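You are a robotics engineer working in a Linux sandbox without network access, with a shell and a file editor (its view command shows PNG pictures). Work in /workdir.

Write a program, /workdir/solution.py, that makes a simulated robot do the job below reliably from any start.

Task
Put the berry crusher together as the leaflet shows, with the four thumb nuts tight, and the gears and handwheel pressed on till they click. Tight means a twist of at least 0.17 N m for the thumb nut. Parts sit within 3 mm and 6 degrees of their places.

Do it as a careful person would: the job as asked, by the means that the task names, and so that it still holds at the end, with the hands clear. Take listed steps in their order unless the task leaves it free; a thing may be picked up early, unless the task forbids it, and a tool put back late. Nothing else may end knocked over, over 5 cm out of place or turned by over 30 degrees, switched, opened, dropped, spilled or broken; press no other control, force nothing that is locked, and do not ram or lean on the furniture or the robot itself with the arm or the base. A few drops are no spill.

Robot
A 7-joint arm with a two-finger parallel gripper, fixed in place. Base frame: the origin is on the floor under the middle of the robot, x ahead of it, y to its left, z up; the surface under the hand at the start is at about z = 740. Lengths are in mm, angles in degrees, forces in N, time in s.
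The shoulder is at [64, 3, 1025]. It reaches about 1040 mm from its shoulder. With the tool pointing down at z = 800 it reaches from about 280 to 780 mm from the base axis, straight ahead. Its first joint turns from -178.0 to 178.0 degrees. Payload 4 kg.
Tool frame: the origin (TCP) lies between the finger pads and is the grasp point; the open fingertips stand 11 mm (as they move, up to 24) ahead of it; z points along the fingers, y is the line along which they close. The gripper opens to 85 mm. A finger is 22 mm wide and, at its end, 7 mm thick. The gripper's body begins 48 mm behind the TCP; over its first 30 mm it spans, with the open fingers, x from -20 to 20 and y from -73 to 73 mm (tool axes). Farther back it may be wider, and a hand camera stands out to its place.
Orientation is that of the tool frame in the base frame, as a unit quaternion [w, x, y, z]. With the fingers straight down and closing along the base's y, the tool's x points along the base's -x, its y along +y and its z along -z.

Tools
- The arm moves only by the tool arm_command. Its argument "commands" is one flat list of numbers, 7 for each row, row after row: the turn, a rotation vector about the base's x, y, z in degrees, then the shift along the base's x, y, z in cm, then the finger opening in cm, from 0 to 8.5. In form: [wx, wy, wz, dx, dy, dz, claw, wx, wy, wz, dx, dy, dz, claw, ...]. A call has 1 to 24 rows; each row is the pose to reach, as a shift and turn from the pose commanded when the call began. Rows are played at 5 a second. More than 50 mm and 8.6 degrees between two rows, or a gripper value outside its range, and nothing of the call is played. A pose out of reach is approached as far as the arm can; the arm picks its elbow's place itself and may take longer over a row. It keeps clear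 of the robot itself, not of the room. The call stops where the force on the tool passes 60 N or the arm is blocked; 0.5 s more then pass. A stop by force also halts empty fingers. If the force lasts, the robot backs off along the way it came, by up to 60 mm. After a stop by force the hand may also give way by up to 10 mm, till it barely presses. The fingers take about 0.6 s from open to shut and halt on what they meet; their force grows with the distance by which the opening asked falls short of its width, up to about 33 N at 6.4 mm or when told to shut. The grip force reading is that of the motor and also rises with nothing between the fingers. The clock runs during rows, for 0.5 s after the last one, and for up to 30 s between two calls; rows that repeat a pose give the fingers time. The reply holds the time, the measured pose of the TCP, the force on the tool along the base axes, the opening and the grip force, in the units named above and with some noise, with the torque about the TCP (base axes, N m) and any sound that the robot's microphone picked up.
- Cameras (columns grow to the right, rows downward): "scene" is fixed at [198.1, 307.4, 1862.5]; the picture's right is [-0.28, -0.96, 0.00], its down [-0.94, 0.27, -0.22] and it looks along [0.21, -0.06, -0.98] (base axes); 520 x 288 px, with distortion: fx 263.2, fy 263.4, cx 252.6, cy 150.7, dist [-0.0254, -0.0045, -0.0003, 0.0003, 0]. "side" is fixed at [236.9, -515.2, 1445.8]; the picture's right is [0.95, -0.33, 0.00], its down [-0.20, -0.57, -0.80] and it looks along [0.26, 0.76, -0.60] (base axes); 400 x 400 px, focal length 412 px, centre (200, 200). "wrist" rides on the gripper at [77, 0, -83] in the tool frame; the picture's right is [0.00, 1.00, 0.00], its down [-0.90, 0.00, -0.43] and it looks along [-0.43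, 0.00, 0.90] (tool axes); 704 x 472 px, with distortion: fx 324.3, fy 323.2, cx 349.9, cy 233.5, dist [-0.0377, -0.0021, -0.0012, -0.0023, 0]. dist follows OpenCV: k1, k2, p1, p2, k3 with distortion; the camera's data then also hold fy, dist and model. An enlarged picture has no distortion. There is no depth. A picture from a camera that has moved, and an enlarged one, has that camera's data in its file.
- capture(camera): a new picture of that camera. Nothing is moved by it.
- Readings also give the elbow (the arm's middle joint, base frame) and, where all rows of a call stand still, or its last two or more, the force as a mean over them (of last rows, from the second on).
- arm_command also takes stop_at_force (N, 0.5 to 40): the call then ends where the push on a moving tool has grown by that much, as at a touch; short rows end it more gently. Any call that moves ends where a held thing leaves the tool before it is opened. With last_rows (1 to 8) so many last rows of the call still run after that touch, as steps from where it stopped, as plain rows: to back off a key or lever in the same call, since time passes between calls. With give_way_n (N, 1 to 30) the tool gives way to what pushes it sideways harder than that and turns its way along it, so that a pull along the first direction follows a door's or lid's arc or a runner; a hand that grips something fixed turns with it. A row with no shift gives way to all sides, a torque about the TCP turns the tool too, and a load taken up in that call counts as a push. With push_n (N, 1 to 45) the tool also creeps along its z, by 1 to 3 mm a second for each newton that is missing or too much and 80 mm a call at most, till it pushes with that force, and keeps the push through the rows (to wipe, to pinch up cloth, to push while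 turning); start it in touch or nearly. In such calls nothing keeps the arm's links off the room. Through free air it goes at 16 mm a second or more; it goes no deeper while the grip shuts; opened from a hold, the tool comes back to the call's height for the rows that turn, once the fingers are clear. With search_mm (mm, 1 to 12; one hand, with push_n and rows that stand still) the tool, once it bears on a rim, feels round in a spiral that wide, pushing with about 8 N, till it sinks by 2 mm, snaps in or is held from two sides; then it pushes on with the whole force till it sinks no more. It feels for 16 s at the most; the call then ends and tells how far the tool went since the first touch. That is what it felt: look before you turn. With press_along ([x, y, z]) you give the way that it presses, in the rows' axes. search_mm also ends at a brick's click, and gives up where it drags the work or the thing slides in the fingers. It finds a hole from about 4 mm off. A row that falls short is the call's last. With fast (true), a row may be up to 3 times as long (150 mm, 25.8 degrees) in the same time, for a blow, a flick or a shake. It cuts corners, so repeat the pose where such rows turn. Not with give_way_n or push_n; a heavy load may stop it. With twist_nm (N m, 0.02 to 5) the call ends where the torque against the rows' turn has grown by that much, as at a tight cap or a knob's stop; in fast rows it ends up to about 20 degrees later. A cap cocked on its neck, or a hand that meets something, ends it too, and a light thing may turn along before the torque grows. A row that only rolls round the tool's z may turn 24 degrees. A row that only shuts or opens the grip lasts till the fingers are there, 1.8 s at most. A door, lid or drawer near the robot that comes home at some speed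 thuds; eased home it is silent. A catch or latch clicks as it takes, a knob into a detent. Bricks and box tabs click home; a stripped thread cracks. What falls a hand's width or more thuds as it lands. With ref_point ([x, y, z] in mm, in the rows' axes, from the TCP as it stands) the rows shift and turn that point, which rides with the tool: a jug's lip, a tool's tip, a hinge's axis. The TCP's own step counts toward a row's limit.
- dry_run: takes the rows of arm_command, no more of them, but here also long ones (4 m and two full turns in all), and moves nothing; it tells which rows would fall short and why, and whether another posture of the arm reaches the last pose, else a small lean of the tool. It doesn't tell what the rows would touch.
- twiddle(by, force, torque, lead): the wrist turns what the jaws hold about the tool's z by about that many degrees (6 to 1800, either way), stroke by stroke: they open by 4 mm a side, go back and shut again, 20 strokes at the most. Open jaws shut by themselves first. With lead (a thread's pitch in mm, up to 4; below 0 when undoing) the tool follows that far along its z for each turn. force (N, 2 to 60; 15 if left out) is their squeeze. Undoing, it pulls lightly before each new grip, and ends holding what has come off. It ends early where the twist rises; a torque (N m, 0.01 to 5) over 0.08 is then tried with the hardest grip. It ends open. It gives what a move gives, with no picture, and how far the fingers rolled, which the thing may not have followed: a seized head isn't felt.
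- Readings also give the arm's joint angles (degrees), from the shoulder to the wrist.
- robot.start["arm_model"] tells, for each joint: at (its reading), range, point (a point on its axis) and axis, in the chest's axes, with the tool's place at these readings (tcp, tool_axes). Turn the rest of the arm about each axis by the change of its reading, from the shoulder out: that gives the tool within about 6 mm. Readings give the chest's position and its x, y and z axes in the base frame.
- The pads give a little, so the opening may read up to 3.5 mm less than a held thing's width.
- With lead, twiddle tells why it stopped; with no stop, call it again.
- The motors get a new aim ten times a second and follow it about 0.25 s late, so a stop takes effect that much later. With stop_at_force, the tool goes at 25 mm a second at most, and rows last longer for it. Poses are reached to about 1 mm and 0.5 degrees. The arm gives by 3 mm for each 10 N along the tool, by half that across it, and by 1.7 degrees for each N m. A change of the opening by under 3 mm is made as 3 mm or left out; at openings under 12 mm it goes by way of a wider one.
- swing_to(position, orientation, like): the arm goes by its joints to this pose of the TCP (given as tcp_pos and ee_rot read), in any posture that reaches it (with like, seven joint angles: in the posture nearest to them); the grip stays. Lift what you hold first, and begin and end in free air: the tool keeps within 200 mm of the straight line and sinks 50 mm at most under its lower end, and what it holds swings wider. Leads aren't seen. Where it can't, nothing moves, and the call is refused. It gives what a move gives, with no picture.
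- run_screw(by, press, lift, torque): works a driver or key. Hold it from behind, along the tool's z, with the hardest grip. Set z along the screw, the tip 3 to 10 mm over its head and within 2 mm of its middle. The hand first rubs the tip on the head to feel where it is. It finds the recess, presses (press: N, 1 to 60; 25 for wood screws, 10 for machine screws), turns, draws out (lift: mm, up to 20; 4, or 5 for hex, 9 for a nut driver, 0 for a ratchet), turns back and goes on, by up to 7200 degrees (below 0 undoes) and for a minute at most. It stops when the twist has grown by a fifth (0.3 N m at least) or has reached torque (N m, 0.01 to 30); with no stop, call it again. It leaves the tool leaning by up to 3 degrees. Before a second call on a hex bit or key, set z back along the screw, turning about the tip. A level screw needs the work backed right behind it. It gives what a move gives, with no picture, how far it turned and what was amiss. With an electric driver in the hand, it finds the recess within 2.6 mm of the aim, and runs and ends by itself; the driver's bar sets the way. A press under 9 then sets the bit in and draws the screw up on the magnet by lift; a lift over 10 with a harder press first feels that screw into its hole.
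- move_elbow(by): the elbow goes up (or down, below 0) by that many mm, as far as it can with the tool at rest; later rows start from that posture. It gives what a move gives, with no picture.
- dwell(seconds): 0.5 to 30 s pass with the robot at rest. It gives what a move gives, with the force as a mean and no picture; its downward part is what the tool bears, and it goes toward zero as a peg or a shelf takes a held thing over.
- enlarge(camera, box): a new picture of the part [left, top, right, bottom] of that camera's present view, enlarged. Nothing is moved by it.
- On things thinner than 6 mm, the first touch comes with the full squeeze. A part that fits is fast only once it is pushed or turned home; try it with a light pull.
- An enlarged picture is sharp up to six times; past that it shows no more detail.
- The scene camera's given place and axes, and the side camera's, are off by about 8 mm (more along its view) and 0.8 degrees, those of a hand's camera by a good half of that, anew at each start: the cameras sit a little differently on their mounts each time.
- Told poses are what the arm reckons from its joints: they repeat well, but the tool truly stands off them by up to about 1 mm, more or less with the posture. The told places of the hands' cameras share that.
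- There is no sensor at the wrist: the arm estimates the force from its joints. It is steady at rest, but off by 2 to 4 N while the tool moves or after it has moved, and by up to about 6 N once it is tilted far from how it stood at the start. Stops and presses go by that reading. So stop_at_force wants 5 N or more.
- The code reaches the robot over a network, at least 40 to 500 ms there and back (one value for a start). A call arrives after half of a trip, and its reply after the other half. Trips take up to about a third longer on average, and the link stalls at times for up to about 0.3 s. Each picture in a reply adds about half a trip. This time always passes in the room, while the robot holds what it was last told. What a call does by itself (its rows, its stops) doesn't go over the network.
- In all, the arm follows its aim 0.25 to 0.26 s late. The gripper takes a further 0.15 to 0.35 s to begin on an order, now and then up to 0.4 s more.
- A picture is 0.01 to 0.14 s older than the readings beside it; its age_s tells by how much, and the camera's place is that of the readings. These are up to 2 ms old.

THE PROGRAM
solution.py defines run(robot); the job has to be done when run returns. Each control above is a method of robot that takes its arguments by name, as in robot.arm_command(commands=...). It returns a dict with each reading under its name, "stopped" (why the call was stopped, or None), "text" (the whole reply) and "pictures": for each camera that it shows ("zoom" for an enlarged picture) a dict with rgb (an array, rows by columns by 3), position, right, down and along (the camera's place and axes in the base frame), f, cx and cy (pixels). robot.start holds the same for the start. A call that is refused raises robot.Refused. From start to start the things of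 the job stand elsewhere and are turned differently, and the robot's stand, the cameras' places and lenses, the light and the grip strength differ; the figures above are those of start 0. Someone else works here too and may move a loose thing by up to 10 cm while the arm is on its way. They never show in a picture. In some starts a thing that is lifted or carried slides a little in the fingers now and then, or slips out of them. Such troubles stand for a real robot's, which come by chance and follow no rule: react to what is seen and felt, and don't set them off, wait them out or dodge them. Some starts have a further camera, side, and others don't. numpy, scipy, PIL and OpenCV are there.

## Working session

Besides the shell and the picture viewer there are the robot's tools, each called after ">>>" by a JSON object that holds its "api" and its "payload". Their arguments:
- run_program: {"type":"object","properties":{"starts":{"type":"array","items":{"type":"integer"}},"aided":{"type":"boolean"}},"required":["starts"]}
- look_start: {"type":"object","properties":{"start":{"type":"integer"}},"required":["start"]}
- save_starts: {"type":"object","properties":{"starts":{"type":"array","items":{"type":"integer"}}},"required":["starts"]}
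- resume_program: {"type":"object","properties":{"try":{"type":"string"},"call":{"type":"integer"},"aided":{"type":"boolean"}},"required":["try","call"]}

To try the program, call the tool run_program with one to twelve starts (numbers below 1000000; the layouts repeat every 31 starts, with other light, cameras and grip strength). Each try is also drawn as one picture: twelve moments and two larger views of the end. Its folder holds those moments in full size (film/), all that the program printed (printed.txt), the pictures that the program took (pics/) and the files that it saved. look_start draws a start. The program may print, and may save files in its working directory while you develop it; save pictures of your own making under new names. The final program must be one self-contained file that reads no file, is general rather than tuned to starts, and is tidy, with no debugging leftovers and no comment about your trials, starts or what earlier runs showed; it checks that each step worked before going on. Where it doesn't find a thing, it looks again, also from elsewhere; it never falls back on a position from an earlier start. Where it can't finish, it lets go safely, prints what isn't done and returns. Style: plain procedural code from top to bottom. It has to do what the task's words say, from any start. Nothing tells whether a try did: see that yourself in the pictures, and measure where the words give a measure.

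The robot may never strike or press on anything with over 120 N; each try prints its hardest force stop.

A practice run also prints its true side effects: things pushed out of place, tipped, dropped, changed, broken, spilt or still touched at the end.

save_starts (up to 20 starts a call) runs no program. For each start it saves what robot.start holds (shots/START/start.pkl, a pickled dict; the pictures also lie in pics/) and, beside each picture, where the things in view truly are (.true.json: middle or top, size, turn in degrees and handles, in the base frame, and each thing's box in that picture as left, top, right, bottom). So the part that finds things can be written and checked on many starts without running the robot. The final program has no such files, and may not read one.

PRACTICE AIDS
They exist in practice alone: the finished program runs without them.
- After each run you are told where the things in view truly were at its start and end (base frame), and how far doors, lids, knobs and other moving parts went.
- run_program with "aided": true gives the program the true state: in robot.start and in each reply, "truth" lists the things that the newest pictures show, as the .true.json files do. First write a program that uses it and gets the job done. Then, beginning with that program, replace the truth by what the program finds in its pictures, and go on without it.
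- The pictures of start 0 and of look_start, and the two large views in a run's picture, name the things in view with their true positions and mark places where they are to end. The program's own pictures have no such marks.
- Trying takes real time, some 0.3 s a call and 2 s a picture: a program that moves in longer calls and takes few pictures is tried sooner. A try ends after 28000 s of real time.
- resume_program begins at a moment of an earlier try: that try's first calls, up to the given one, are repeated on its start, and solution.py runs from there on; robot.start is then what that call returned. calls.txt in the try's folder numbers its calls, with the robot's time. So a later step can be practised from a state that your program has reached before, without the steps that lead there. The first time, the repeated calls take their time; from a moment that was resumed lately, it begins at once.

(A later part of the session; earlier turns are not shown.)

```bash
cd /workdir && cat src/30_vision.py src/40_parts.py
```

```text
# ---------------------------------------------------------------- pictures and edge fitting

def make_view(picture):
    """A picture with its camera; self.cover lists the solids that may hide things in it."""
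    axes = np.column_stack([picture['right'], picture['down'], picture['along']])
    rgb = np.ascontiguousarray(picture['rgb'])
    tone = cv2.GaussianBlur(rgb.astype(np.float32), (0, 0), 0.7)
    grain = float(np.median(abs(tone[:, 2:] - tone[:, :-2]))) / 2
    told = pose(picture['position'], Rotation.from_matrix(axes).as_matrix())
    return SimpleNamespace(rgb=rgb, tone=tone, grain=max(grain, 0.15), told=told, T=told, cover=[],
                           focal=np.array([picture['f'], picture.get('fy', picture['f'])], float),
                           centre=np.array([picture['cx'], picture['cy']]) - 0.5,
                           dist=np.array(picture.get('dist', np.zeros(5)), float))


def project(view, points):
    p = apply(inverse(view.T), points)
    x, y = np.moveaxis(p[..., :2] / np.maximum(p[..., 2:], 1.0), -1, 0).clip(-1.6, 1.6)
    k1, k2, p1, p2, k3 = view.dist
    r2 = x * x + y * y
    k = 1 + r2 * (k1 + r2 * (k2 + r2 * k3))
    xy = [x * k + 2 * p1 * x * y + p2 * (r2 + 2 * x * x), y * k + p1 * (r2 + 2 * y * y) + 2 * p2 * x * y]
    return np.where(p[..., 2:] > 1, np.stack(xy, -1) * view.focal + view.centre, -1e4)


def on_level(view, pixels, z):
    """Where the rays through these pixels meet the level z."""
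    xy = (np.array(pixels, float).reshape(-1, 1, 2) - view.centre) / view.focal
    xy = cv2.undistortPoints(xy, np.eye(3), view.dist)[:, 0]
    rays = np.column_stack([xy, np.ones(len(xy))]) @ view.T[:3, :3].T
    return view.T[:3, 3] + rays * ((z - view.T[2, 3]) / rays[:, 2:])


def in_picture(view, pixels, margin=3):
    return ((pixels > margin) & (pixels < np.array(view.rgb.shape[1::-1]) - 1 - margin)).all(-1)


def sample(image, pixels):
    pixels = pixels.astype(np.float32)
    return cv2.remap(image, pixels[..., 0], pixels[..., 1], cv2.INTER_LINEAR, borderMode=cv2.BORDER_REPLICATE)


def visible_edges(view, model, T, cover=()):
    """The model's edge points that the view shows: index, place, pixel and normal in the picture."""
    eye = apply(inverse(T), view.T[:3, 3])
    to_eye = eye - model.points
    facing = (to_eye * model.first).sum(1) * (to_eye * model.second).sum(1)
    index = np.flatnonzero((~model.smooth | (facing < 0)) & in_picture(view, project(view, apply(T, model.points))))
    index = index[~hidden(model.planes, model.points[index], eye)]
    index = index[~hidden(view.cover + list(cover), apply(T, model.points[index]), view.T[:3, 3])]
    points = apply(T, model.points[index])
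    pixels = project(view, points)
    along = project(view, points + 0.2 * model.tangents[index] @ T[:3, :3].T) - pixels
    scale = view.focal[0] / apply(inverse(view.T), points)[:, 2]
    keep = np.linalg.norm(along, axis=1) > 0.04 * scale
    along = unit(along[keep])
    return SimpleNamespace(index=index[keep], points=points[keep], pixels=pixels[keep], along=along,
                           normals=along[:, ::-1] * [1, -1], scale=scale[keep], weights=model.weights[index[keep]])


def edge_profiles(view, edges, reach):
    """Edge strength across each edge point, pixel by pixel, in units of the picture's grain."""
    steps = np.arange(-reach - 1, reach + 2)
    across = edges.pixels[:, None] + steps[None, :, None] * edges.normals[:, None]
    strips = [sample(view.tone, across + k * edges.along[:, None]) for k in (-3, -1.5, 0, 1.5, 3)]
    mean = sum(strips) / 5
    slope = np.linalg.norm(mean[:, 2:] - mean[:, :-2], axis=2) / 2
    drift = np.linalg.norm(strips[4] + strips[3] - strips[1] - strips[0], axis=2)[:, 1:-1] / 9
    return np.maximum(slope - 0.8 * drift, 0) / view.grain * in_picture(view, across[:, 1:-1], 1)


def nearest_edges(profiles, spread):
    """Offset (pixels) and weight of the likeliest edge in each profile."""
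    left, mid, right = profiles[:, :-2], profiles[:, 1:-1], profiles[:, 2:]
    steps = np.arange(mid.shape[1]) - mid.shape[1] // 2
    offsets = steps + ((left - right) / np.minimum(2 * (left - 2 * mid + right), -1e-6)).clip(-0.5, 0.5)
    strength = np.where((mid >= left) & (mid > right) & (mid > 2), mid, 0)
    best = (np.sqrt(strength) * np.exp(-0.5 * (offsets / spread[:, None]) ** 2)).argmax(1)
    rows = np.arange(len(mid))
    found = strength[rows, best]
    return offsets[rows, best], found / (found + 4)


def twists(T, shifts=(), turns=()):
    """Free motions of a thing: shifts along, and turns about, axes of the frame T."""
    rows = [np.r_[np.zeros(3), T[:3, :3] @ a] for a in shifts]
    for a in turns:
        w = np.radians(T[:3, :3] @ a)
        rows.append(np.r_[w, np.cross(T[:3, 3], w)])
    return np.array(rows)


def displaced(T, motions, amounts):
    w, v = np.split(np.asarray(amounts) @ motions, 2)
    return pose(T[:3, 3] + np.cross(w, T[:3, 3]) + v, rotation(np.degrees(w)) @ T[:3, :3])


def pixel_rates(view, edges, motions):
    """How far each edge point moves in the picture for one unit of each motion."""
    moved = edges.points + 0.05 * (np.cross(motions[:, None, :3], edges.points) + motions[:, None, 3:])
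    return (project(view, moved) - edges.pixels) / 0.05


def edge_rates(view, edges, motions):
    return (pixel_rates(view, edges, motions) * edges.normals).sum(2).T


def edge_channels(tone, grain):
    """Edge strength from 0 to 1 at each pixel, for each of eight directions of the edge's normal."""
    gx, gy = (cv2.Sobel(tone, cv2.CV_32F, *order, scale=1 / 8) for order in ((1, 0), (0, 1)))
    xx, xy, yy = (cv2.GaussianBlur((a * b).sum(2), (0, 0), 0.8) for a, b in ((gx, gx), (gx, gy), (gy, gy)))
    sharp = np.sqrt((xx - yy) ** 2 + 4 * xy ** 2)
    strength = np.maximum(np.sqrt(sharp) / grain - 1.5, 0)
    strength /= strength + 6
    cos, sin = (xx - yy) / (sharp + 1e-6), 2 * xy / (sharp + 1e-6)
    return [strength * np.maximum(cos * float(np.cos(a)) + sin * float(np.sin(a)), 0) ** 2
            for a in np.arange(8) * np.pi / 4]


def channel_of(normals):
    return np.rint(np.arctan2(normals[..., 1], normals[..., 0]) / np.pi * 8).astype(int) % 8


def widened_channels(view, radius):
    """A view's edge channels as bytes, widened by so many pixels; the newest ones are kept for use."""
    maps = next((maps for other, r, maps in S.channels if other is view and r == radius), None)
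    if maps is None:
        if radius:
            disc = cv2.getStructuringElement(cv2.MORPH_ELLIPSE, (radius | 1, radius | 1))
            maps = np.array([cv2.GaussianBlur(cv2.dilate(c, disc), (0, 0), radius / 2) for c in widened_channels(view, 0)])
        else:
            maps = np.array([(255 * c).astype(np.uint8) for c in edge_channels(view.tone, view.grain)])
        S.channels = S.channels[-11:] + [(view, radius, maps)]
    return maps


def coarse_fit(views, model, T, motions, spans, cover=()):
    """Try a grid of displacements within the spans; gives the pose that meets the most edges, and its score."""
    count = {1: 41, 2: 25, 3: 15, 4: 9}.get(len(spans), 5)
    grid = np.stack(np.meshgrid(*[np.linspace(-s, s, count) for s in spans]), -1).reshape(-1, len(spans))
    total, used = -1e-4 * ((grid / spans) ** 2).sum(1), 5
    for view in views:
        edges = visible_edges(view, model, T, cover)
        if len(edges.index) < 5:
            continue
        rates = pixel_rates(view, edges, motions)
        cell = np.median((np.linalg.norm(rates, axis=2).T * spans).max(1)) / (count - 1)
        maps = widened_channels(view, int(np.clip(round(cell), 1, 12)))
        stride = 1 + len(edges.index) // 250
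        channels = channel_of(edges.normals)
        for i in range(0, len(channels), stride):
            u, v = np.rint(edges.pixels[i] + grid @ rates[:, i]).astype(int).T
            strength = maps[channels[i], v.clip(0, maps.shape[1] - 1), u.clip(0, maps.shape[2] - 1)]
            total += strength * (edges.weights[i] * stride / 255)
        used += edges.weights.sum()
    return displaced(T, motions, grid[total.argmax()]), total.max() / used


def matched_edges(view, model, T, spread, cover=()):
    """The model's visible edge points, each with the picture's nearest edge within about spread mm."""
    edges = visible_edges(view, model, T, cover)
    if len(edges.index) < 3:
        return None
    width = np.maximum(spread * edges.scale, 0.9)
    edges.offsets, strength = nearest_edges(edge_profiles(view, edges, int(2.5 * width.max()) + 2), width)
    edges.met = np.minimum(1.4 * strength, 1) * (abs(edges.offsets) < 1.3 * width)
    edges.pull = np.sqrt(strength * edges.weights) / (1 + (edges.offsets / width) ** 2) / np.maximum(0.25 * edges.scale, 0.7)
    return edges


def fine_fit(views, model, T, motions, cover=(), spreads=(1.5, 1.0, 0.7, 0.5, 0.35, 0.35), slack=20.0):
    """Pull the model onto the nearest edges; gives the pose and the share of its edges that are met.

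    The slack tells, for each motion, about how far the true pose may be from the given one.
    """
    gone, stiffness = np.zeros(len(motions)), np.ones(len(motions)) / np.square(slack)
    for spread in spreads:
        square, side, met, seen = np.zeros((len(motions),) * 2), np.zeros(len(motions)), 0.0, 0.0
        for view in views:
            edges = matched_edges(view, model, T, spread, cover)
            if edges:
                rows = edge_rates(view, edges, motions) * edges.pull[:, None]
                square, side = square + rows.T @ rows, side + rows.T @ (edges.offsets * edges.pull)
                met, seen = met + edges.met @ edges.weights, seen + edges.weights.sum()
        trust = min(1, 60 / max(seen, 1))
        step = np.linalg.solve(trust * square + np.diag(stiffness + 0.05), trust * side - stiffness * gone)
        T, gone = displaced(T, motions, step), gone + step
    return T, met / max(seen, 15)


def advantage(view, model, T, other, cover=()):
    """How much better a pose meets the picture than another, from -1 to 1, on the edges where the two differ."""
    shares = []
    for own, rival in ((T, other), (other, T)):
        edges = matched_edges(view, model, own, 0.35, cover)
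        if not edges:
            return 0.0
        apart = ((project(view, apply(rival, model.points[edges.index])) - edges.pixels) * edges.normals).sum(1)
        weights = edges.weights * (abs(apart) > np.maximum(0.6 * edges.scale, 1.5))
        shares.append(edges.met @ weights / max(weights.sum(), 4))
    return shares[0] - shares[1]
# ---------------------------------------------------------------- the crusher and the hand
# The frame's axes: x along the rollers toward the gears, y to the back, z up from the bench.

WALL_X, ROLLER_Y, ROLLER_Z, STUD_Y, STUD_TOP, WALL_TOP = 68.0, 21.5, 89.5, 58.0, 132.0, 97.0

# Where a part that has toppled can be held: the line along which the fingers close, their opening, a point between them.
PINCHES = {'bearing': [(X, 20.8, (0, 0, 13)), (Y, 36, (0, 0, 13)), (Z, 26, (0, 0, 13))],
           'bar': [(X, 19.6, (0, y, 10)) for y in (0, -40, 40)] + [(Z, 22, (0, y, 11)) for y in (-40, 40)],
           'guard': [(Y, 5.8, (0, 0, 20))] + [(Z, 40, (x, 0, 20)) for x in (0, -25, 25, -45, 45)],
           'nut': [(X, 25.1, (0, 0, 12))], 'red gear': [(X, 36, (0, 0, 6))], 'blue gear': [(X, 53.3, (0, 0, 6))]}
# The sides on which it may come to lie.
SIDES = {'bearing': (-Z, Y, X, Z), 'bar': (-Z, X, Z), 'guard': (-Z, Y, X),
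         'nut': (-Z, Y, Z, 0.75 * Y - 0.66 * Z), 'red gear': (-Z, Y, Z, 0.8 * Y + 0.6 * Z), 'blue gear': (-Z, Y, Z)}


def frame_model():
    post = prism([(-5.9, 70), (5.9, 70), (5.9, 94), (4, WALL_TOP), (-4, WALL_TOP), (-5.9, 94)], 0, 62.1, 73.9)
    cheek = prism([(37.1, 70), (71.8, 70), (71.8, WALL_TOP), (39, WALL_TOP), (37.1, 94)], 0, 62.1, 73.9)
    stud = [cylinder(2.9, WALL_TOP, STUD_TOP - 1.5, (WALL_X, STUD_Y), sides=20),
            np.array([ring(2.9, STUD_TOP - 1.5, (WALL_X, STUD_Y)), ring(1.8, STUD_TOP - 0.3, (WALL_X, STUD_Y))])]
    channel = [box(56.2, 62.1, 41.2, 43.4, 53.7, 96), box(56.2, 62.1, 52.2, 54.3, 53.7, 96)]
    return make_model([box(-99.8, 99.8, -84.8, 84.8, 0, 5)] + mirrored([box(-40, 40, 72, 75.2, 5, 10.8)], 1)
                      + mirrored([box(62.1, 73.9, -71.8, 71.8, 5, 70), post], 0)
                      + mirrored([cheek] + stud + channel, 0, 1))


def rectangle(a, b, z):
    return np.array([(-a, -b, z), (a, -b, z), (a, b, z), (-a, b, z)], float)


def rounded_rectangle(a, b, radius, z):
    return np.array([np.sign(corner) * (a - radius, b - radius, 0) + radius * direction(90 * k + t) + z * Z
                     for k, corner in enumerate(((1, 1, 0), (-1, 1, 0), (-1, -1, 0), (1, -1, 0)))
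                     for t in np.linspace(0, 90, 6)])


def gear_model(teeth, tip):
    root = tip - 2.55
    tooth = prism([(root - 0.3, -1.75), (tip, -0.9), (tip, 0.9), (root - 0.3, 1.75)], 2, 0, 12)
    return make_model([cylinder(root, 0, 12, sides=2 * teeth), cylinder(12, 12, 20.4)]
                      + [apply(turn(Z, 360 * k / teeth), tooth) for k in range(teeth)], [ring(5.25, z) for z in (0, 20.4)], step=2.5)


def roller_model(long):
    steps = [(19.1, -56, 56), (6, -80, -56), (6, 56, 81), (5, 81, 101.7)] + [(4, 101.7, 121.7)] * long
    return make_model([cylinder(radius, low, high, axis=0, sides=24) for radius, low, high in steps])


def make_kinds():
    """The kinds of things on the bench, the most distinctive first."""
    bearing = ([box(-10.4, 10.4, -14.9, 14.9, 0, 13.5)] + mirrored([box(6.7, 10.4, 14.9, 18, 0, 26)], 0, 1)
               + mirrored([prism([(6.4, 13.5), (14.9, 13.5), (14.9, 26), (8.5, 26), (6.4, 23)], 0, -10.4, 10.4)], 1))
    bar = [box(-9.8, 9.8, -72, 72, 0, 16)] + mirrored([prism([(17.7, 16), (72, 16), (72, 22), (21, 22)], 0, -9.8, 9.8)], 1)
    hopper = [box(-73, 73, -66, 66, 66, 88), np.array([rectangle(55.5, 36.4, 26), rectangle(73, 66, 66)]),
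              box(-55.5, 55.5, -36.4, 36.4, 0, 26), box(-77.8, 77.8, -17, 17, 0, 3)]
    pan = np.array([rounded_rectangle(52.8, 69.9, 11.5, z) for z in (3, 39.5)])
    pan_walls = [box(-52.8, 52.8, -69.9, 69.9, 0, 1.2)] + mirrored([box(51, 52.8, -68, 68, 0, 39.5)], 0) \
        + mirrored([box(-51, 51, 68, 69.9, 0, 39.5)], 1)
    wheel = [cylinder(45.2, 0, 12, sides=48), cylinder(11.7, 12, 21.8), cylinder(9.1, 18, 48, (36, 0), sides=24),
             np.array([ring(9.1, 48, (36, 0), 24), ring(6, 53, (36, 0), 24)])]
    nut = [cylinder(12.55, 5.5, 18.8), cylinder(8.4, 0, 5.5)]
    wheel_rings = [ring(4.2, 21.8), ring(36.2, 13.5, sides=48), ring(43.4, 13.5, sides=48)]
    leaflet = prism([(0, 0), (168, 258), (168, 0)], 0, -210, 210)
    # name: model, number, height at rest, turn that repeats its shape, level of its plainest outline, colour
    table = {
        'frame': (frame_model(), 0, 0, 180, 5, 'green'),
        'leaflet': (make_model([], [leaflet[[0, 1, 1, 0], [0, 0, 1, 1]]], 8, [leaflet]), 1, 0, 360, 0, 'paper'),
        'red roller': (roller_model(True), 1, 19.3, 360, 0, 'red'),
        'blue roller': (roller_model(False), 1, 19.3, 360, 0, 'blue'),
        'wheel': (make_model(wheel, wheel_rings), 1, 0, 360, 12, 'black'),
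        'hopper': (make_model(hopper, [rectangle(71, 64, 88)]), 1, 0, 180, 88, None),
        'pan': (make_model([pan], [rounded_rectangle(51.3, 68.4, 10, 39.5)], walls=pan_walls), 1, 0, 180, 39.5, None),
        'guard': (make_model([box(-61, 61, -2.9, 2.9, 0, 40)], step=2), 2, 4, 180, 40, 'paper'),
        'bar': (make_model(bar, [ring(4, z, (0, y)) for y in (-STUD_Y, STUD_Y) for z in (0, 22)], step=2), 2, 0, 180, 22, None),
        'blue gear': (gear_model(27, 26.85), 1, 0, 360 / 27, 12, 'blue'),
        'red gear': (gear_model(18, 18.25), 1, 0, 360 / 18, 12, 'red'),
        'bearing': (make_model(bearing, step=1.5), 4, 0, 180, 26, 'bronze'),
        'nut': (make_model(nut, [ring(3.3, z) for z in (0, 18.8)], step=1.5), 4, 0, 0, 18.8, 'black'),
        'rack': (make_model([box(-35, 35, -40, 40, 0, 17.5)], step=2), 0, 0, 180, 17.5, None),
    }
    fields = ('model', 'number', 'rest', 'period', 'level', 'colour')
    return {name: SimpleNamespace(name=name, pinches=PINCHES.get(name, ()), sides=SIDES.get(name, (-Z,)),
                                  plainness=0.85 if 'roller' in name else 1, **dict(zip(fields, row)))
            for name, row in table.items()}


def rest_pose(kind, side):
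    """The pose of a thing that lies on one of its sides, with its middle over the origin."""
    axis = np.cross(side, -Z)
    M = turn(unit(axis) if norm(axis) > 1e-6 else X, angle_between(side, -Z))
    corners = apply(M, kind.model.corners)
    return pose(-(corners.min(0) + corners.max(0) * (1, 1, 0)) / (2, 2, 1)) @ M


def middle_of(kind, T):
    return apply(T, (kind.model.low + kind.model.high) / 2)


def is_round(kind):
    return kind.period < 90


def lying_side(kind, T):
    """The side on which a thing in this pose lies, as a direction in its own axes."""
    down = -T[2, :3]
    if not kind.pinches:
        return -Z
    if is_round(kind) and abs(down[2]) < 0.7:
        return unit(down * (1, 1, 0))
    return np.sign(down) * np.eye(3)[abs(down).argmax()]


def pinches_across(kind, side):
    """The level lines along which the fingers can close on a thing that lies on this side."""
    if is_round(kind):
        axes = [direction(a) for a in range(0, 180, 20)] if side[2] else [np.cross(side, Z)]
        return [(axis, width, point) for _, width, point in kind.pinches for axis in axes]
    return [pinch for pinch in kind.pinches if pinch[0] @ side == 0]


def turns_left(kind, side):
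    """How many quarter turns in the fingers stand a thing upright from this side."""
    if abs(side[2]) > 0.5:
        return 0 if side[2] < 0 else 2
    return 1 if any(abs(axis[2]) < 0.5 for axis, _, _ in pinches_across(kind, side)) else 2


def fingertip(opening):
    """How far the fingertips stand ahead of the TCP."""
    return 23.8 - 0.009 * (opening / 2 - 4) ** 2


def finger_solids(opening):
    y, z = opening / 2, fingertip(opening)
    reach = 66 + 0.1 * opening
    return mirrored([box(-11, 11, y, y + 6.7, z - 38, z), box(-8, 8, y + 6.7, y + 13.5, z - 38, z - 6.5),
                     prism([(y + 2, z - 37), (y + 18, z - 37), (y + 31, z - 45), (reach, -80), (8, -80)], 0, -19, 19)], 1)


def hand_solids(opening):
    reach = 64 + 0.1 * opening
    return finger_solids(opening) + [
        box(-14, 14, -reach, reach, -96, -70), box(-20, 20, -42, 42, -104, -49),
        cylinder(40, -190, -100, sides=12), cylinder(48, -355, -190, sides=12), box(-57, -32, -18, 18, -122, -83),
        prism([(64, -95), (89, -83), (101, -106), (76, -118), (35, -126), (35, -112)], 1, -22, 22),
        box(30, 79, -45, 45, -168, -137)]
```

```bash
cd /workdir && cat src/60_find.py src/65_detect.py; cat dev/build.sh dev/t3.py dev/resume.sh
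```

```text
# ---------------------------------------------------------------- looking

def wrist_view(picture):
    view = make_view(picture)
    view.T = view.told @ S.mount_error
    view.tool, view.width = S.tool, S.width
    view.cover = placed_planes([(n, d + 1.2) for n, d in map(planes_of, finger_solids(S.width))], S.tool)
    return view


def look():
    return wrist_view(S.robot.capture(camera='wrist')['pictures']['wrist'])


def look_closely():
    """The part of the wrist camera's view that lies beside the fingers, enlarged twice."""
    return wrist_view(S.robot.enlarge(camera='wrist', box=[176, 46, 528, 282])['pictures']['zoom'])


def viewpoint(target, distance, roll, lean=(0, 0)):
    """A tool pose from which the camera sees the target beside the fingers."""
    sight = rotation(Y * -13) @ Z * distance + S.mount[:3, 3]
    T = hand_pose(target, roll, lean)
    for _ in range(6):
        T = hand_pose(target - T[:3, :3] @ sight, roll, lean)
    return T


def colour_mask(view, colour):
    """Pixels of a plain colour, once the light's tint and strength are taken out."""
    r, g, b = np.moveaxis((view.tone + 3) / S.tint, -1, 0)
    beige = (abs(r / g - 1.09) < 0.06) & (abs(b / g - 0.8) < 0.05) & (g > 70)
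    light = np.percentile(g[beige], 70) if beige.mean() > 0.02 else 150
    tests = {'green': lambda: (g > 1.22 * r) & (g > 1.08 * b) & (g > 16),
             'red': lambda: (r > 1.7 * g) & (g < 1.45 * b) & (r > 0.3 * light),
             'blue': lambda: (b > 1.35 * r) & (b > 1.1 * g) & (b > 0.23 * light),
             'bronze': lambda: (r > 1.2 * g) & (r < 2.2 * g) & (g > 1.55 * b) & (r > 0.27 * light),
             'black': lambda: (g < 0.7 * light) & (b > 0.84 * g) & (r < 1.25 * g) & (g < 1.12 * r) & (b < 1.2 * r),
             'paper': lambda: (g > 0.8 * light) & (b > 0.85 * g) & (b < g) & (r < 1.15 * g),
             'beige': lambda: beige & (g > 0.6 * light)}
    return tests[colour]().astype(np.uint8)


def green_patch(view):
    """The middle of the largest green patch that could be the frame, or None."""
    mask = cv2.morphologyEx(colour_mask(view, 'green'), cv2.MORPH_CLOSE, np.ones((5, 5)))
    best = (3000, None)
    for contour in cv2.findContours(mask, cv2.RETR_EXTERNAL, cv2.CHAIN_APPROX_SIMPLE)[0]:
        outline = on_level(view, contour, S.bench + 30)[:, :2].astype(np.float32)
        middle, sides, _ = cv2.minAreaRect(outline)
        area = cv2.contourArea(outline)
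        if area > best[0] and max(sides) < 400 and 250 < norm(middle - S.shoulder[:2]) < 900:
            best = (area, np.array([*middle, S.bench + 50]))
    return best[1]


def flat_motions(T):
    return twists(T, (X, Y), (Z,))


def frame_in(view):
    """The frame's pose, but for half a turn, from one view; None if it is not there."""
    middle = green_patch(view)
    if middle is None:
        return None
    model = S.kinds['frame'].model
    guesses = [flat_pose(*middle[:2], S.bench, yaw) for yaw in range(0, 180, 10)]
    T = max((coarse_fit([view], model, G, flat_motions(G), (28, 28, 5)) for G in guesses), key=lambda fit: fit[1])[0]
    T = coarse_fit([view], model, T, twists(T, (X, Y, Z), (Z,)), (4, 4, 8, 2))[0]
    T, met = fine_fit([view], model, T, twists(T, (X, Y, Z), (Z,)), spreads=(3, 2, 1.5, 1, 0.7))
    return T if met > 0.45 else None


def sweep_poses():
    return [hand_pose(S.shoulder * (1, 1, 0) + 480 * direction(bearing) + (S.bench + 380) * Z, 90)
            for bearing in (30, 60, 90, 120, 0, -30, -60, -90)]


def find_frame():
    """Take up a posture with the elbow up over the green frame and find its pose roughly."""
    pictures = S.robot.start['pictures']
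    patches = [green_patch(make_view(pictures[name])) for name in ('scene', 'wrist', 'side') if name in pictures]
    hints = [within_reach(viewpoint(p, 350, 90)) for p in patches if p is not None]
    for T in hints + sweep_poses():
        try:
            if abs(wrap(S.joints[2])) > 30 or S.joints[1] < 0:
                swing(T)
            travel(T, 300)
        except S.robot.Refused:
            continue
        patch = green_patch(look())
        if patch is not None:
            travel(within_reach(viewpoint(patch, 320, 90)), 250)
            frame = frame_in(look())
            if frame is not None:
                return frame
    raise Trouble('the frame was not found')


def adjust_camera(views, frame):
    """Solve for the camera's true place on the hand, and for the frame, from views all round the frame."""
    model = S.kinds['frame'].model
    located = []
    for view in views:
        motions = twists(raised(frame, 60), (X, Y, Z), (Z,))
        T = coarse_fit([view], model, frame, motions[:3], (14, 14, 14))[0]
        T = coarse_fit([view], model, T, motions, (3, 3, 4, 2))[0]
        T, met = fine_fit([view], model, T, twists(raised(T, 60), (X, Y, Z), (X, Y, Z)), spreads=(2, 1.5, 1, .7, .5, .4))
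        if met > 0.5:
            located.append((view.told, inverse(view.T) @ T))
    if len(located) < 4:
        raise Trouble('the frame was not seen from enough sides')
    corners = np.array([(x, y, z) for x in (-70, 70) for y in (-70, 70) for z in (0, 100)], float)

    def misfit(x):
        error, F = pose(x[:3], rotation(x[3:6])), flat_pose(*x[6:])
        gaps = [(apply(told @ error @ seen, corners) - apply(F, corners)).ravel() for told, seen in located]
        return np.concatenate(gaps + [x[:3] / 5, x[3:6], [(x[8] - S.bench) / 2]])

    x = least_squares(misfit, np.r_[np.zeros(6), frame[:3, 3], heading(frame[:3, 0])], loss='soft_l1', f_scale=0.5).x
    if np.median(abs(misfit(x))) > 0.8:
        raise Trouble('the views of the frame disagree')
    return pose(x[:3], rotation(x[3:6])), flat_pose(*x[6:])


def lettering(views, frame):
    """How white the base plate is where its word FRONT should be."""
    points = apply(frame, [(x, y, 5) for x in np.arange(-18, 18, 0.7) for y in np.arange(-83, -76, 0.7)])
    solids = placed_planes(S.kinds['frame'].model.planes, frame)
    shares = []
    for view in views:
        pixels = project(view, points)
        seen = in_picture(view, pixels) & ~hidden(solids + view.cover, points + 0.3 * Z, view.T[:3, 3])
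        if seen.sum() > 150:
            shares.append(np.ptp(np.percentile(sample(view.tone, pixels[seen][None])[0, :, 0], (10, 90))))
    return np.median(shares) if shares else 0.0


def bench_tint(views):
    """How the light tints things, told by the beige bench round the frame."""
    places = np.array([S.frame[:3, 3] + radius * direction(a) for radius in (150, 180, 210) for a in range(0, 360, 3)])
    pixels = [project(view, places) for view in views]
    colours = np.vstack([sample(view.tone, p[None])[0, in_picture(view, p)] + 3 for view, p in zip(views, pixels)])
    colours = colours[colours[:, 1] > np.median(colours[:, 1]) * 0.8]
    return (np.median(colours / colours[:, 1:2], axis=0) / (1.09, 1, 0.8)).astype(np.float32)


def calibrate():
    frame = find_frame()
    middle = frame[:3, 3] + 55 * Z
    views = []
    for distance, roll, lean in ((300, 150, (22, 0)), (235, 90, (5, 0)), (290, 90, (12, -25)), (260, 0, (12, 0)),
                                 (290, -90, (12, 25)), (235, -90, (5, 0)), (270, -150, (8, 0))):
        poses = (viewpoint(middle, distance, roll, (lean[0] + more, lean[1])) for more in (0, 8, 16, 24))
        T = next((T for T in poses if strain(T) < np.inf), None)
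        if T is not None:
            travel(T, 180)
            views.append(look())
    S.mount_error, frame = adjust_camera(views, frame)
    for view in views:
        view.T = view.told @ S.mount_error
    S.frame = max((frame, frame @ turn(Z, 180)), key=lambda F: lettering(views, F))
    S.bench = S.frame[2, 3]
    S.mount = S.mount @ S.mount_error
    S.tint = bench_tint(views)


def survey_views(radius, distance, roll):
    """Overlapping pictures of the bench, swept round the shoulder on both sides of the frame."""
    middle = heading(S.frame[:3, 3] - S.shoulder)
    views = []
    for offset in range(-72, 73, 16):
        target = S.shoulder * (1, 1, 0) + radius * direction(middle + offset) + S.bench * Z
        travel(within_reach(viewpoint(target, distance, roll)), 300, opening=85)
        views.append(look())
    return views


def begin(robot):
    S.robot = robot
    take_readings(robot.start)
    read_arm(robot.start)
    S.aim, S.opening = S.tool, 85.0
    S.bench = 740.0
    S.tint = np.ones(3, np.float32)
    S.kinds, S.hands, S.things, S.held, S.last_seen, S.shunned = make_kinds(), {}, [], None, {}, []
    S.mount = inverse(S.tool) @ make_view(robot.start['pictures']['wrist']).told
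    S.mount_error, S.fastened, S.channels = np.eye(4), False, []


# ---------------------------------------------------------------- finding the loose parts

CELL, PRESENT, FOUND = 2.0, 0.4, 0.6
SWEEPS = ((570, 450, 90), (430, 400, 75), (700, 420, 105))


def open_pixels(view):
    """Pixels that the hand does not hide."""
    mask = np.ones(view.rgb.shape[:2], np.uint8)
    for solid in hand_solids(view.width)[:8]:
        corners = project(view, apply(view.tool, solid.reshape(-1, 3)))
        cv2.fillConvexPoly(mask, cv2.convexHull(corners[corners[:, 0] > -9000].astype(np.int32)), 0)
    return cv2.erode(mask, np.ones((9, 9)))


def level_maps(views, places, colour):
    """What the views agree on at a level grid of places: edges in eight directions, a colour, and bare bench."""
    total, weights = np.zeros((10, *places.shape[:2]), np.float32), np.full(places.shape[:2], 0.01, np.float32)
    for view in views:
        rows, columns = (np.flatnonzero(abs(along - eye) < 420)
                         for along, eye in ((places[:, 0, 1], view.T[1, 3]), (places[0, :, 0], view.T[0, 3])))
        if min(len(rows), len(columns)) < 5:
            continue
        window = np.s_[..., rows[0]:rows[-1], columns[0]:columns[-1]]
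        near = places[window[1:]]
        pixels = project(view, near)
        steepness = unit(view.T[:3, 3] - near)[..., 2] ** 8
        weight = (in_picture(view, pixels, 6) * sample(open_pixels(view), pixels) * steepness).astype(np.float32)
        total[window] += weight * np.array(edge_channels(sample(view.tone, pixels), view.grain) + [
            sample(colour_mask(view, colour), pixels) if colour else np.ones_like(weight),
            sample(colour_mask(view, 'beige'), pixels)], np.float32)
        weights[window] += weight
    total /= weights
    return total


def gathered(maps, layers, offsets):
    """For every cell, the mean of the given layers at the given offsets (mm) from it."""
    cells = np.rint(offsets[:, :2] / CELL).astype(int)
    total = np.zeros(maps.shape[1:], np.float32)
    rows, columns = total.shape
    for layer, (u, v) in zip(layers, cells):
        if abs(u) < columns and abs(v) < rows:
            total[max(0, -v):rows - max(0, v), max(0, -u):columns - max(0, u)] += \
                maps[layer, max(0, v):rows + min(0, v), max(0, u):columns + min(0, u)]
    return total / len(cells)


def thinned(items, count):
    return items[np.linspace(0, len(items) - 1, min(count, len(items))).astype(int)]


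def colour_points(kind):
    """Points of a thing, on the level of its outline, that should show its colour."""
    x, y = np.meshgrid(*np.linspace(kind.model.low[:2], kind.model.high[:2], 23).T)
    points = np.column_stack([x.ravel(), y.ravel(), np.full(x.size, max(kind.level - 1.5, 1.5))])
    return thinned(points[inside(kind.model.walls, points, -1)], 41)


def candidates(kind, views, middle, reach, count, overlap=0.25):
    """The likeliest poses of a kind of thing at rest on the bench, within reach of a middle."""
    model = kind.model
    outline = thinned(np.flatnonzero((abs(model.points[:, 2] - kind.level) < 0.1) & (abs(model.tangents[:, 2]) < 0.1)), 71)
    size = np.linalg.norm(model.points[outline, :2], axis=1).max()
    steps = np.arange(-reach - size, reach + size, CELL)
    places = np.stack(np.broadcast_arrays(middle[0] + steps, middle[1] + steps[:, None], S.bench + kind.rest + kind.level), -1)
    maps = level_maps(views, places, kind.colour)
    yaws = np.linspace(0, kind.period, int(kind.period * min(size, 100) / 220) + 1, endpoint=False)
    best, best_yaw, patch = np.zeros(maps.shape[1:]), np.zeros(maps.shape[1:]), colour_points(kind)
    for yaw in yaws if kind.name != 'wheel' else [0]:
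        R = turn(Z, yaw)
        score = gathered(maps, channel_of(apply(R, np.cross(model.tangents[outline], Z))), apply(R, model.points[outline]))
        if kind.colour:
            score *= gathered(maps, [8] * len(patch), apply(R, patch))
        best_yaw[score > best] = yaw
        best = np.maximum(best, score)
    best *= np.minimum(3 * ndimage.uniform_filter(maps[9], int((2 * size + 40) / CELL)), 1)
    best *= np.linalg.norm(places[..., :2] - middle[:2], axis=2) < reach
    peaks = np.argwhere((best == ndimage.maximum_filter(best, 11)) & (best > 0.02))
    poses = (flat_pose(*places[v, u, :2], S.bench + kind.rest, best_yaw[v, u])
             for v, u in sorted(peaks, key=lambda peak: -best[tuple(peak)]))
    return list(islice((T for T in poses if not overlaps(kind, T, overlap)), count))


def footprint(kind, T):
    return cv2.convexHull(apply(T, kind.model.corners)[:, :2].astype(np.float32))


def overlaps(kind, T, share=0.25):
    """Whether a thing in this pose would stand where one of the known things stands."""
    own = footprint(kind, T)
    others = [footprint(thing.kind, thing.T) for thing in S.things if thing.kind.name != 'rack']
    return any(cv2.intersectConvexConvex(own, other)[0] > share * min(cv2.contourArea(own), cv2.contourArea(other))
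               for other in others)


def cover_for(T, but=None):
    """The solids of the known things near a pose."""
    return [plane for thing in S.things if thing is not but and thing is not S.held and norm(thing.T[:2, 3] - T[:2, 3]) < 260
            for plane in placed_planes(thing.kind.model.walls, thing.T)]


def colour_share(kind, views, T):
    if not kind.colour:
        return 1.0
    shares = []
    for view in views:
        pixels = project(view, apply(T, colour_points(kind)))[None]
        seen = (in_picture(view, pixels) * sample(open_pixels(view), pixels)) > 0
        shares += list(sample(colour_mask(view, kind.colour), pixels)[seen])
    return np.mean(shares) if shares else 0.0


def period_of(kind, T):
    """The turn on the bench that repeats the shape of a thing in this pose; zero if it is round."""
    return kind.period if abs(T[2, 2]) > 0.97 else 360


def rest_motions(kind, T):
    return twists(pose(T[:3, 3]), (X, Y), (Z,) if period_of(kind, T) else ())


def confirm(kind, views, T):
    """Fit a candidate to the views that see it best; gives its pose and a score from 0 to 1."""
    def sight(view):
        pixels = project(view, apply(T, thinned(kind.model.points, 30)))[None]
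        return np.mean(in_picture(view, pixels) * sample(open_pixels(view), pixels)) * unit(view.T[:3, 3] - T[:3, 3])[2]
    views = sorted(views, key=sight)[-3:]
    size = abs(kind.model.points[:, :2]).max()
    spins = range(0, 360, 20) if kind.name == 'wheel' else (0, 180) if 'roller' in kind.name else (0,)
    spans = (30, 30, 5) if kind.name == 'leaflet' else (5, 5, 10 if kind.name == 'wheel' else 300 / size)
    motions = rest_motions(kind, T)
    T = max((coarse_fit(views, kind.model, T @ turn(Z, spin), motions, spans[:len(motions)]) for spin in spins),
            key=lambda fit: fit[1])[0]
    T, met = fine_fit(views, kind.model, T, rest_motions(kind, T), spreads=(3, 2, 1.5, 1, 1))
    return T, met * (1.5 if 'gear' in kind.name else 1) * min(1, 0.2 + 1.3 * colour_share(kind, views, T))


def add_thing(kind, T, seated=False, stray=False):
    S.things.append(SimpleNamespace(kind=kind, T=T, level=T[2, 3], seated=seated, stray=stray))
    return S.things[-1]


def detect(kind, views, middle, reach, number):
    """Add up to so many things of a kind to the known things; gives them."""
    fits = [confirm(kind, views, T) for T in candidates(kind, views, middle, reach, number + 3)]
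    found = []
    for T, score in sorted(fits, key=lambda fit: -fit[1]):
        log(kind.name, apply(inverse(S.frame), T[:3, 3]).round(), round(heading(T[:3, 0])), round(score, 2), overlaps(kind, T)) if score > 0.25 else None
        if score > 0.4 and len(found) < number and not overlaps(kind, T):
            found.append(add_thing(kind, T))
    return found


def missing(kind):
    return kind.number - sum(thing.kind is kind for thing in S.things)


def survey():
    """Find the leaflet and all the parts."""
    S.things = []
    add_thing(S.kinds['frame'], S.frame, seated=True)
    for sweep in SWEEPS:
        kinds = [kind for kind in S.kinds.values() if missing(kind) > 0]
        views = survey_views(*sweep) if kinds else []
        for kind in kinds:
            detect(kind, views, S.frame[:3, 3], 620, missing(kind))
    S.used_bench = cv2.convexHull(np.vstack([footprint(thing.kind, thing.T) for thing in S.things]))
    guards = loose('guard')
    if len(guards) == 2:
        middle = (guards[0].T[:3, 3] + guards[1].T[:3, 3]) / 2
        add_thing(S.kinds['rack'], pose((*middle[:2], S.bench), guards[0].T[:3, :3]))


def loose(name):
    return [thing for thing in S.things if thing.kind.name == name and not thing.seated]


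#!/bin/bash
# build.sh main.py : dev build with the debug layer ; build.sh final
cd /workdir
if [ "$1" = final ]; then python3 dev/strip.py > solution.py; else cat src/*.py dev/debug.py "$@" > solution.py; fi
python3 -m py_compile solution.py
_fit_part, _survey, _make_steps, _leave = fit_part, survey, make_steps, leave
def fit_part(step): _fit_part(step); checkpoint(f's{sum(t.seated for t in S.things)-1}')
def survey(): _survey(); checkpoint('s0')
def leave(step):
    import resource; log('END', step and step.name, 'rss', resource.getrusage(resource.RUSAGE_SELF).ru_maxrss//1024); _leave(step)
if '_STATE' in globals():
    def begin(robot): restore(robot)
    def calibrate(): pass
    def survey(): pass
    def make_steps(): return _make_steps()[sum(t.seated for t in S.things)-1:]
#!/bin/bash
# resume.sh run label main.py
cd /workdir
python3 - "$@" <<'PY'
import sys,pickle,base64,glob
f=glob.glob(f'runs/{sys.argv[1]}*/ck_{sys.argv[2]}.pkl')[0]; b=open(f,'rb').read()
open('/tmp/state.py','w').write(f"_STATE={base64.b64encode(b)!r}\n"); print('try',f.split('/')[1],'call',pickle.loads(b)['N'][1])
PY
dev/build.sh /tmp/state.py $3
```

```bash
cd /workdir && cat dev/debug.py dev/story.py dev/eng.py | head -220; ls runs | tail -15; df -h /workdir | tail -1; free -m; nproc
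```

```text
# ---- debugging layer (practice only)
import pickle, base64, time as _time
_LOG = open('log.txt', 'w')
def log(*a):
    print(*[np.round(x, 2).tolist() if isinstance(x, np.ndarray) else round(float(x), 2) if isinstance(x, (float, np.floating)) else x for x in a], file=_LOG, flush=True)
_N = [0, 0, 0]
def keep_view(v):
    _N[0] += 1; v.n = _N[0]
    d = {k: getattr(v, k) for k in ('told', 'T', 'focal', 'centre', 'dist', 'tool')}
    d['width'] = S.width; d['png'] = cv2.imencode('.png', v.rgb)[1]
    d['things'] = [(t.kind.name, t.T, t.seated, t.grip if t is S.held else None) for t in S.things]; d['tint'] = S.tint
    pickle.dump(d, open(f'v{v.n:03d}.pkl', 'wb'))
    return v
_wrist_view = wrist_view
def wrist_view(p):
    v = keep_view(_wrist_view(p)); log('   view', v.n, 'call', _N[1]); return v
def show(view, items, cover=()):
    im = getattr(view, 'drawn', None)
    if im is None:
        im = cv2.resize((255 * (view.rgb[:, :, ::-1] / 255.) ** 0.75).astype(np.uint8), None, fx=2, fy=2, interpolation=cv2.INTER_CUBIC)
    for m, T in items:
        e = visible_edges(view, m, T, cover)
        for p, a in zip((e.pixels + 0.5) * 2 - 0.5, e.along):
            cv2.line(im, tuple(np.rint((p - a * 1.5) * 16).astype(int).tolist()), tuple(np.rint((p + a * 1.5) * 16).astype(int).tolist()), (255, 0, 255), 1, cv2.LINE_AA, 4)
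    view.drawn = im
    cv2.imwrite(f's{view.n:03d}.jpg', im, [cv2.IMWRITE_JPEG_QUALITY, 88])
class _Robot:
    def __init__(self, r): self.r, self.start, self.Refused = r, r.start, r.Refused
    def __getattr__(self, name):
        def call(**k):
            _N[1] += 1
            out = getattr(self.r, name)(**k)
            _N[2] = out.get('time', _N[2])
            extra = [l for l in out['text'].split('\n') if l and not l.startswith(_PLAIN)]
            if name not in ('capture', 'enlarge') and (extra or out.get('stopped')): log('   >>', _N[1], name, ' / '.join(extra)[:420])
            return out
        return call
_PLAIN = ('time:', 'tcp_pos', 'ee_rot', 'contact_force', 'moment', 'width', 'grasp_force', 'joint angles', 'elbow', 'chest', 'mean force', 'joints allow', 'stops so far')
_begin = begin
def begin(robot): _begin(_Robot(robot))
def checkpoint(label):
    d = {k: v for k, v in vars(S).items() if k not in ('robot', 'kinds', 'hands', 'things', 'held', 'channels')}
    d['things'] = [{**vars(t), 'kind': t.kind.name, 'is_held': t is S.held} for t in S.things]; d['N'] = list(_N)
    pickle.dump(d, open(f'ck_{label}.pkl', 'wb')); log('== checkpoint', label, 'call', _N[1], 't', _N[2], 'j', S.joints.round())
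def restore(robot):
    d = pickle.loads(base64.b64decode(_STATE)); _N[:] = d.pop('N')
    vars(S).update(last_seen=None, shunned=[], fastened=False); vars(S).update(d); S.last_seen = S.last_seen if isinstance(S.last_seen, dict) else {}; S.robot = _Robot(robot); S.kinds = make_kinds(); S.hands = {}; S.channels = []
    S.things = [SimpleNamespace(**{'stray': False, **t, 'kind': S.kinds[t['kind']]}) for t in d['things']]
    S.held = next((t for t in S.things if t.is_held), None)
import sys,re
for run in sys.argv[1:]:
    print('=====',run); v=0; out=[]
    for l in open(f'/workdir/runs/{run}/log.txt'):
        l=l.strip()
        if l.startswith('view'): v=int(l.split()[1]); continue
        if not re.search(r'^##|TROUBLE|^END|ASIDE|^PLAN|CAUGHT|FOUND|left the tool|blocked|crack',l) or l.startswith('>>') and 'left the tool' in l: continue
        l=re.sub(r'; the commanded pose[^)]*','',l); l=re.sub(r'(\d{2,})\.\d+',r'\1',l); l=re.sub(r'-?0\.0\b','0',l); l=re.sub(r'\.0\b','',l).replace(', ',',')
        if l.startswith(('PLAN','ASIDE')): l=' '.join(l.split()[:-1]); l=l.replace(' [0,0,-1]','')
        l=l.replace('TROUBLE the ','T! ').replace('hand did not get through','blocked')
        out.append((v,l))
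    seen={}; line=''
    for v,l in out:
        if l.startswith('## DROP') : seen={}
        key=re.sub(r'[-\d.,\[\] ]+','',l); seen[key]=seen.get(key,0)+1
        if seen[key]>3: continue
        line+=f' v{v} {l[:125]} |'
        if l.startswith(('## OK','## FAILED')): print(line); line=''
    print(line)
import glob,pickle,sys,json,time
for _f in sorted(glob.glob('/workdir/src/[0-8]*.py')): exec(compile(open(_f).read(),_f,'exec'))
np.set_printoptions(precision=2,suppress=True,linewidth=170)
CAL0=np.array([-0.45,0.03,-0.22,1.75,-0.08,-3.0])
def calT(c): return pose(c[3:],rotation(c[:3]))
def loadv(n,cal=None,run='005_start0'):
    p=pickle.load(open(f'/workdir/runs/{run}/{n}.pkl','rb')); v=make_view(p); v.name=n
    v.T=v.told@calT(CAL0 if cal is None else cal); v.tool=pose(p['tcp'],p['R'])
    v.cover=placed_planes([planes_of(s) for s in mirrored([box(-13,13,41,75,-70,13)],1)],v.tool)
    return v
def draw(view,items,s=1,cover=(),crop=False,gamma=0.75):
    im=(255*(view.rgb[:,:,::-1]/255.)**gamma).astype(np.uint8)
    im=cv2.resize(im,None,fx=s,fy=s,interpolation=cv2.INTER_CUBIC); allp=[]
    for m,T in items:
        e=visible_edges(view,m,T,cover)
        for p,a in zip(e.pixels,e.along):
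            p=(p+0.5)*s-0.5; allp.append(p)
            cv2.line(im,tuple(np.rint((p-a*1.5)*16).astype(int).tolist()),tuple(np.rint((p+a*1.5)*16).astype(int).tolist()),(255,0,255),1,cv2.LINE_AA,4)
    if crop and allp:
        a=np.maximum(np.min(allp,0)-20,0).astype(int); b=(np.max(allp,0)+20).astype(int); im=im[a[1]:b[1],a[0]:b[0]]
    return np.ascontiguousarray(im)
def stack(rows,name='/tmp/a.png'):
    def pad(i,h,w): return cv2.copyMakeBorder(i,0,h-i.shape[0],0,w-i.shape[1],0)
    R=[np.hstack([pad(i,max(j.shape[0] for j in r),i.shape[1]+4) for i in r]) for r in rows]
    cv2.imwrite(name,np.vstack([pad(i,i.shape[0]+4,max(j.shape[1] for j in R)) for i in R]))
def fitbox(im,w,h):
    s=min(w/im.shape[1],h/im.shape[0]); return cv2.resize(im,None,fx=s,fy=s,interpolation=cv2.INTER_AREA if s<1 else cv2.INTER_CUBIC)
def grid_of(ims,cols,w=420,h=300,name='/tmp/a.png'):
    ims=[fitbox(i,w,h) for i in ims]; stack([ims[i:i+cols] for i in range(0,len(ims),cols)],name)
def param_fit(build,P,free,views,T,step=2.0137,spreads=(1.5,1,1,.7,.5,.4,.3,.3),cal=False,perview=0.3,dofs=((X,Y),(Z,)),verbose=True):
    """fit shape parameters + pose (+ mount, + small per-view shifts)"""
    P=dict(P); base={id(v):v.T.copy() for v in views}; off=np.zeros((len(views),6)); c=np.zeros(6)
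    for sp in spreads:
        m=make_model(*build(**P),step=step); D=[]
        for k in free:
            m2=make_model(*build(**{**P,k:P[k]+1e-4}),step=step)
            if len(m2.points)!=len(m.points): m2=make_model(*build(**{**P,k:P[k]-1e-4}),step=step); D.append((m.points-m2.points)/1e-4)
            else: D.append((m2.points-m.points)/1e-4)
        mo=twists(T,*dofs); n0=len(free); n1=n0+len(mo); n2=n1+6; N=n2+6*len(views); H=np.zeros((N,N)); g=np.zeros(N); mets=[]
        for i,v in enumerate(views):
            e=visible_edges(v,m,T)
            if len(e.index)<3: continue
            wd=np.maximum(sp*e.scale,0.9); o,w=nearest_edges(edge_profiles(v,e,int(2.5*wd.max())+2),wd)
            mets.append(((w>0)&(abs(o)<1.3*wd)).mean())
            w=np.sqrt(w)/(1+(o/wd)**2)/np.maximum(0.25*e.scale,0.7)
            J=np.zeros((len(o),N))
            for k in range(n0): J[:,k]=((project(v,e.points+0.05*D[k][e.index]@T[:3,:3].T)-e.pixels)*e.normals).sum(1)/0.05
            J[:,n0:n1]=edge_rates(v,e,mo); cm=twists(v.T,(X,Y,Z),(X,Y,Z))[[3,4,5,0,1,2]]; Jc=-edge_rates(v,e,cm)
            if cal: J[:,n1:n2]=Jc
            J[:,n2+6*i:n2+6*i+6]=Jc
            J*=w[:,None]; H+=J.T@J; g+=J.T@(o*w)
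        pri=np.tile(1/(perview*np.array([.15,.15,.15,1,1,1]))**2,len(views))*4
        H[np.diag_indices(N)]+=np.r_[np.full(n2,0.05),pri]; g[n2:]-=pri*off.ravel()
        d=np.linalg.solve(H,g)
        for k,n in enumerate(free): P[n]+=float(np.clip(d[k],-sp*1.5,sp*1.5))
        T=displaced(T,mo,d[n0:n1]); c+=d[n1:n2]; off+=d[n2:].reshape(-1,6)
        for i,v in enumerate(views): v.T=base[id(v)]@calT(c)@calT(off[i])
    if verbose:
        print({k:round(P[k],2) for k in free}); print('pose',T[:3,3],round(heading(T[:3,0]),2),'met',np.array(mets),'cal',c,'off sd',off.std(0))
    return P,T,make_model(*build(**P),step=step),off
def rv(run,n):
    f=glob.glob((f'/workdir/runs/{run}v{n:03d}.pkl' if run.endswith('/') else f'/workdir/runs/{run}*/v{n:03d}.pkl'))[0]; d=pickle.load(open(f,'rb')); A=d['told']
    v=make_view(dict(rgb=cv2.imdecode(d['png'],1),position=A[:3,3],right=A[:3,0],down=A[:3,1],along=A[:3,2],f=d['focal'][0],fy=d['focal'][1],cx=d['centre'][0]+.5,cy=d['centre'][1]+.5,dist=d['dist']))
    v.T=d['T']; v.tool=d['tool']; v.width=d['width']; v.n=n
    v.cover=placed_planes([(a,b+1.2) for a,b in map(planes_of,finger_solids(d['width']))],v.tool)
    return v
def offline(start=0):
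    d=pickle.load(open(f'/workdir/shots/{start}/start.pkl','rb')); begin(SimpleNamespace(start=d)); return d
def log(*a): print(*a)
def show(*a): pass
def world(run,n):
    f=glob.glob(f'/workdir/runs/{run}*/v{n:03d}.pkl')[0]; d=pickle.load(open(f,'rb'))
    S.things=[SimpleNamespace(kind=S.kinds[a],T=T,seated=s,grip=g,stray=False,level=T[2,3]) for a,T,s,g in d['things']]; S.tint=d['tint']; S.width=d['width']; S.tool=d['tool']
    S.held=next((t for t in S.things if t.grip is not None),None); S.frame=S.things[0].T; S.bench=S.frame[2,3]
    return rv(run,n)
def load_ck(run,label):
    d=pickle.load(open(glob.glob(f'/workdir/runs/{run}*/ck_{label}.pkl')[0],'rb')); d.pop('N'); kinds=S.kinds
    vars(S).update(d); S.things=[SimpleNamespace(**{'stray':False,**t,'kind':kinds[t['kind']]}) for t in d['things']]; S.held=None; S.last_seen={}
def rss():
    import resource; return resource.getrusage(resource.RUSAGE_SELF).ru_maxrss//1024
def fc(T): M=inverse(S.frame)@T; return np.r_[M[:3,3],heading(M[:3,0])].round(1)
021_start4
021_start5
021_start6
021_start7
021_start8
022_start0
022_start32
022_start33
022_start34
022_start36
022_start37
022_start40
022_start42
022_start43
022_start8
/dev/vda        252G  8.9G   73G  11% /
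               total        used        free      shared  buff/cache   available
Mem:            3984         381        3283          13         575        3603
Swap:              0           0           0
2
```

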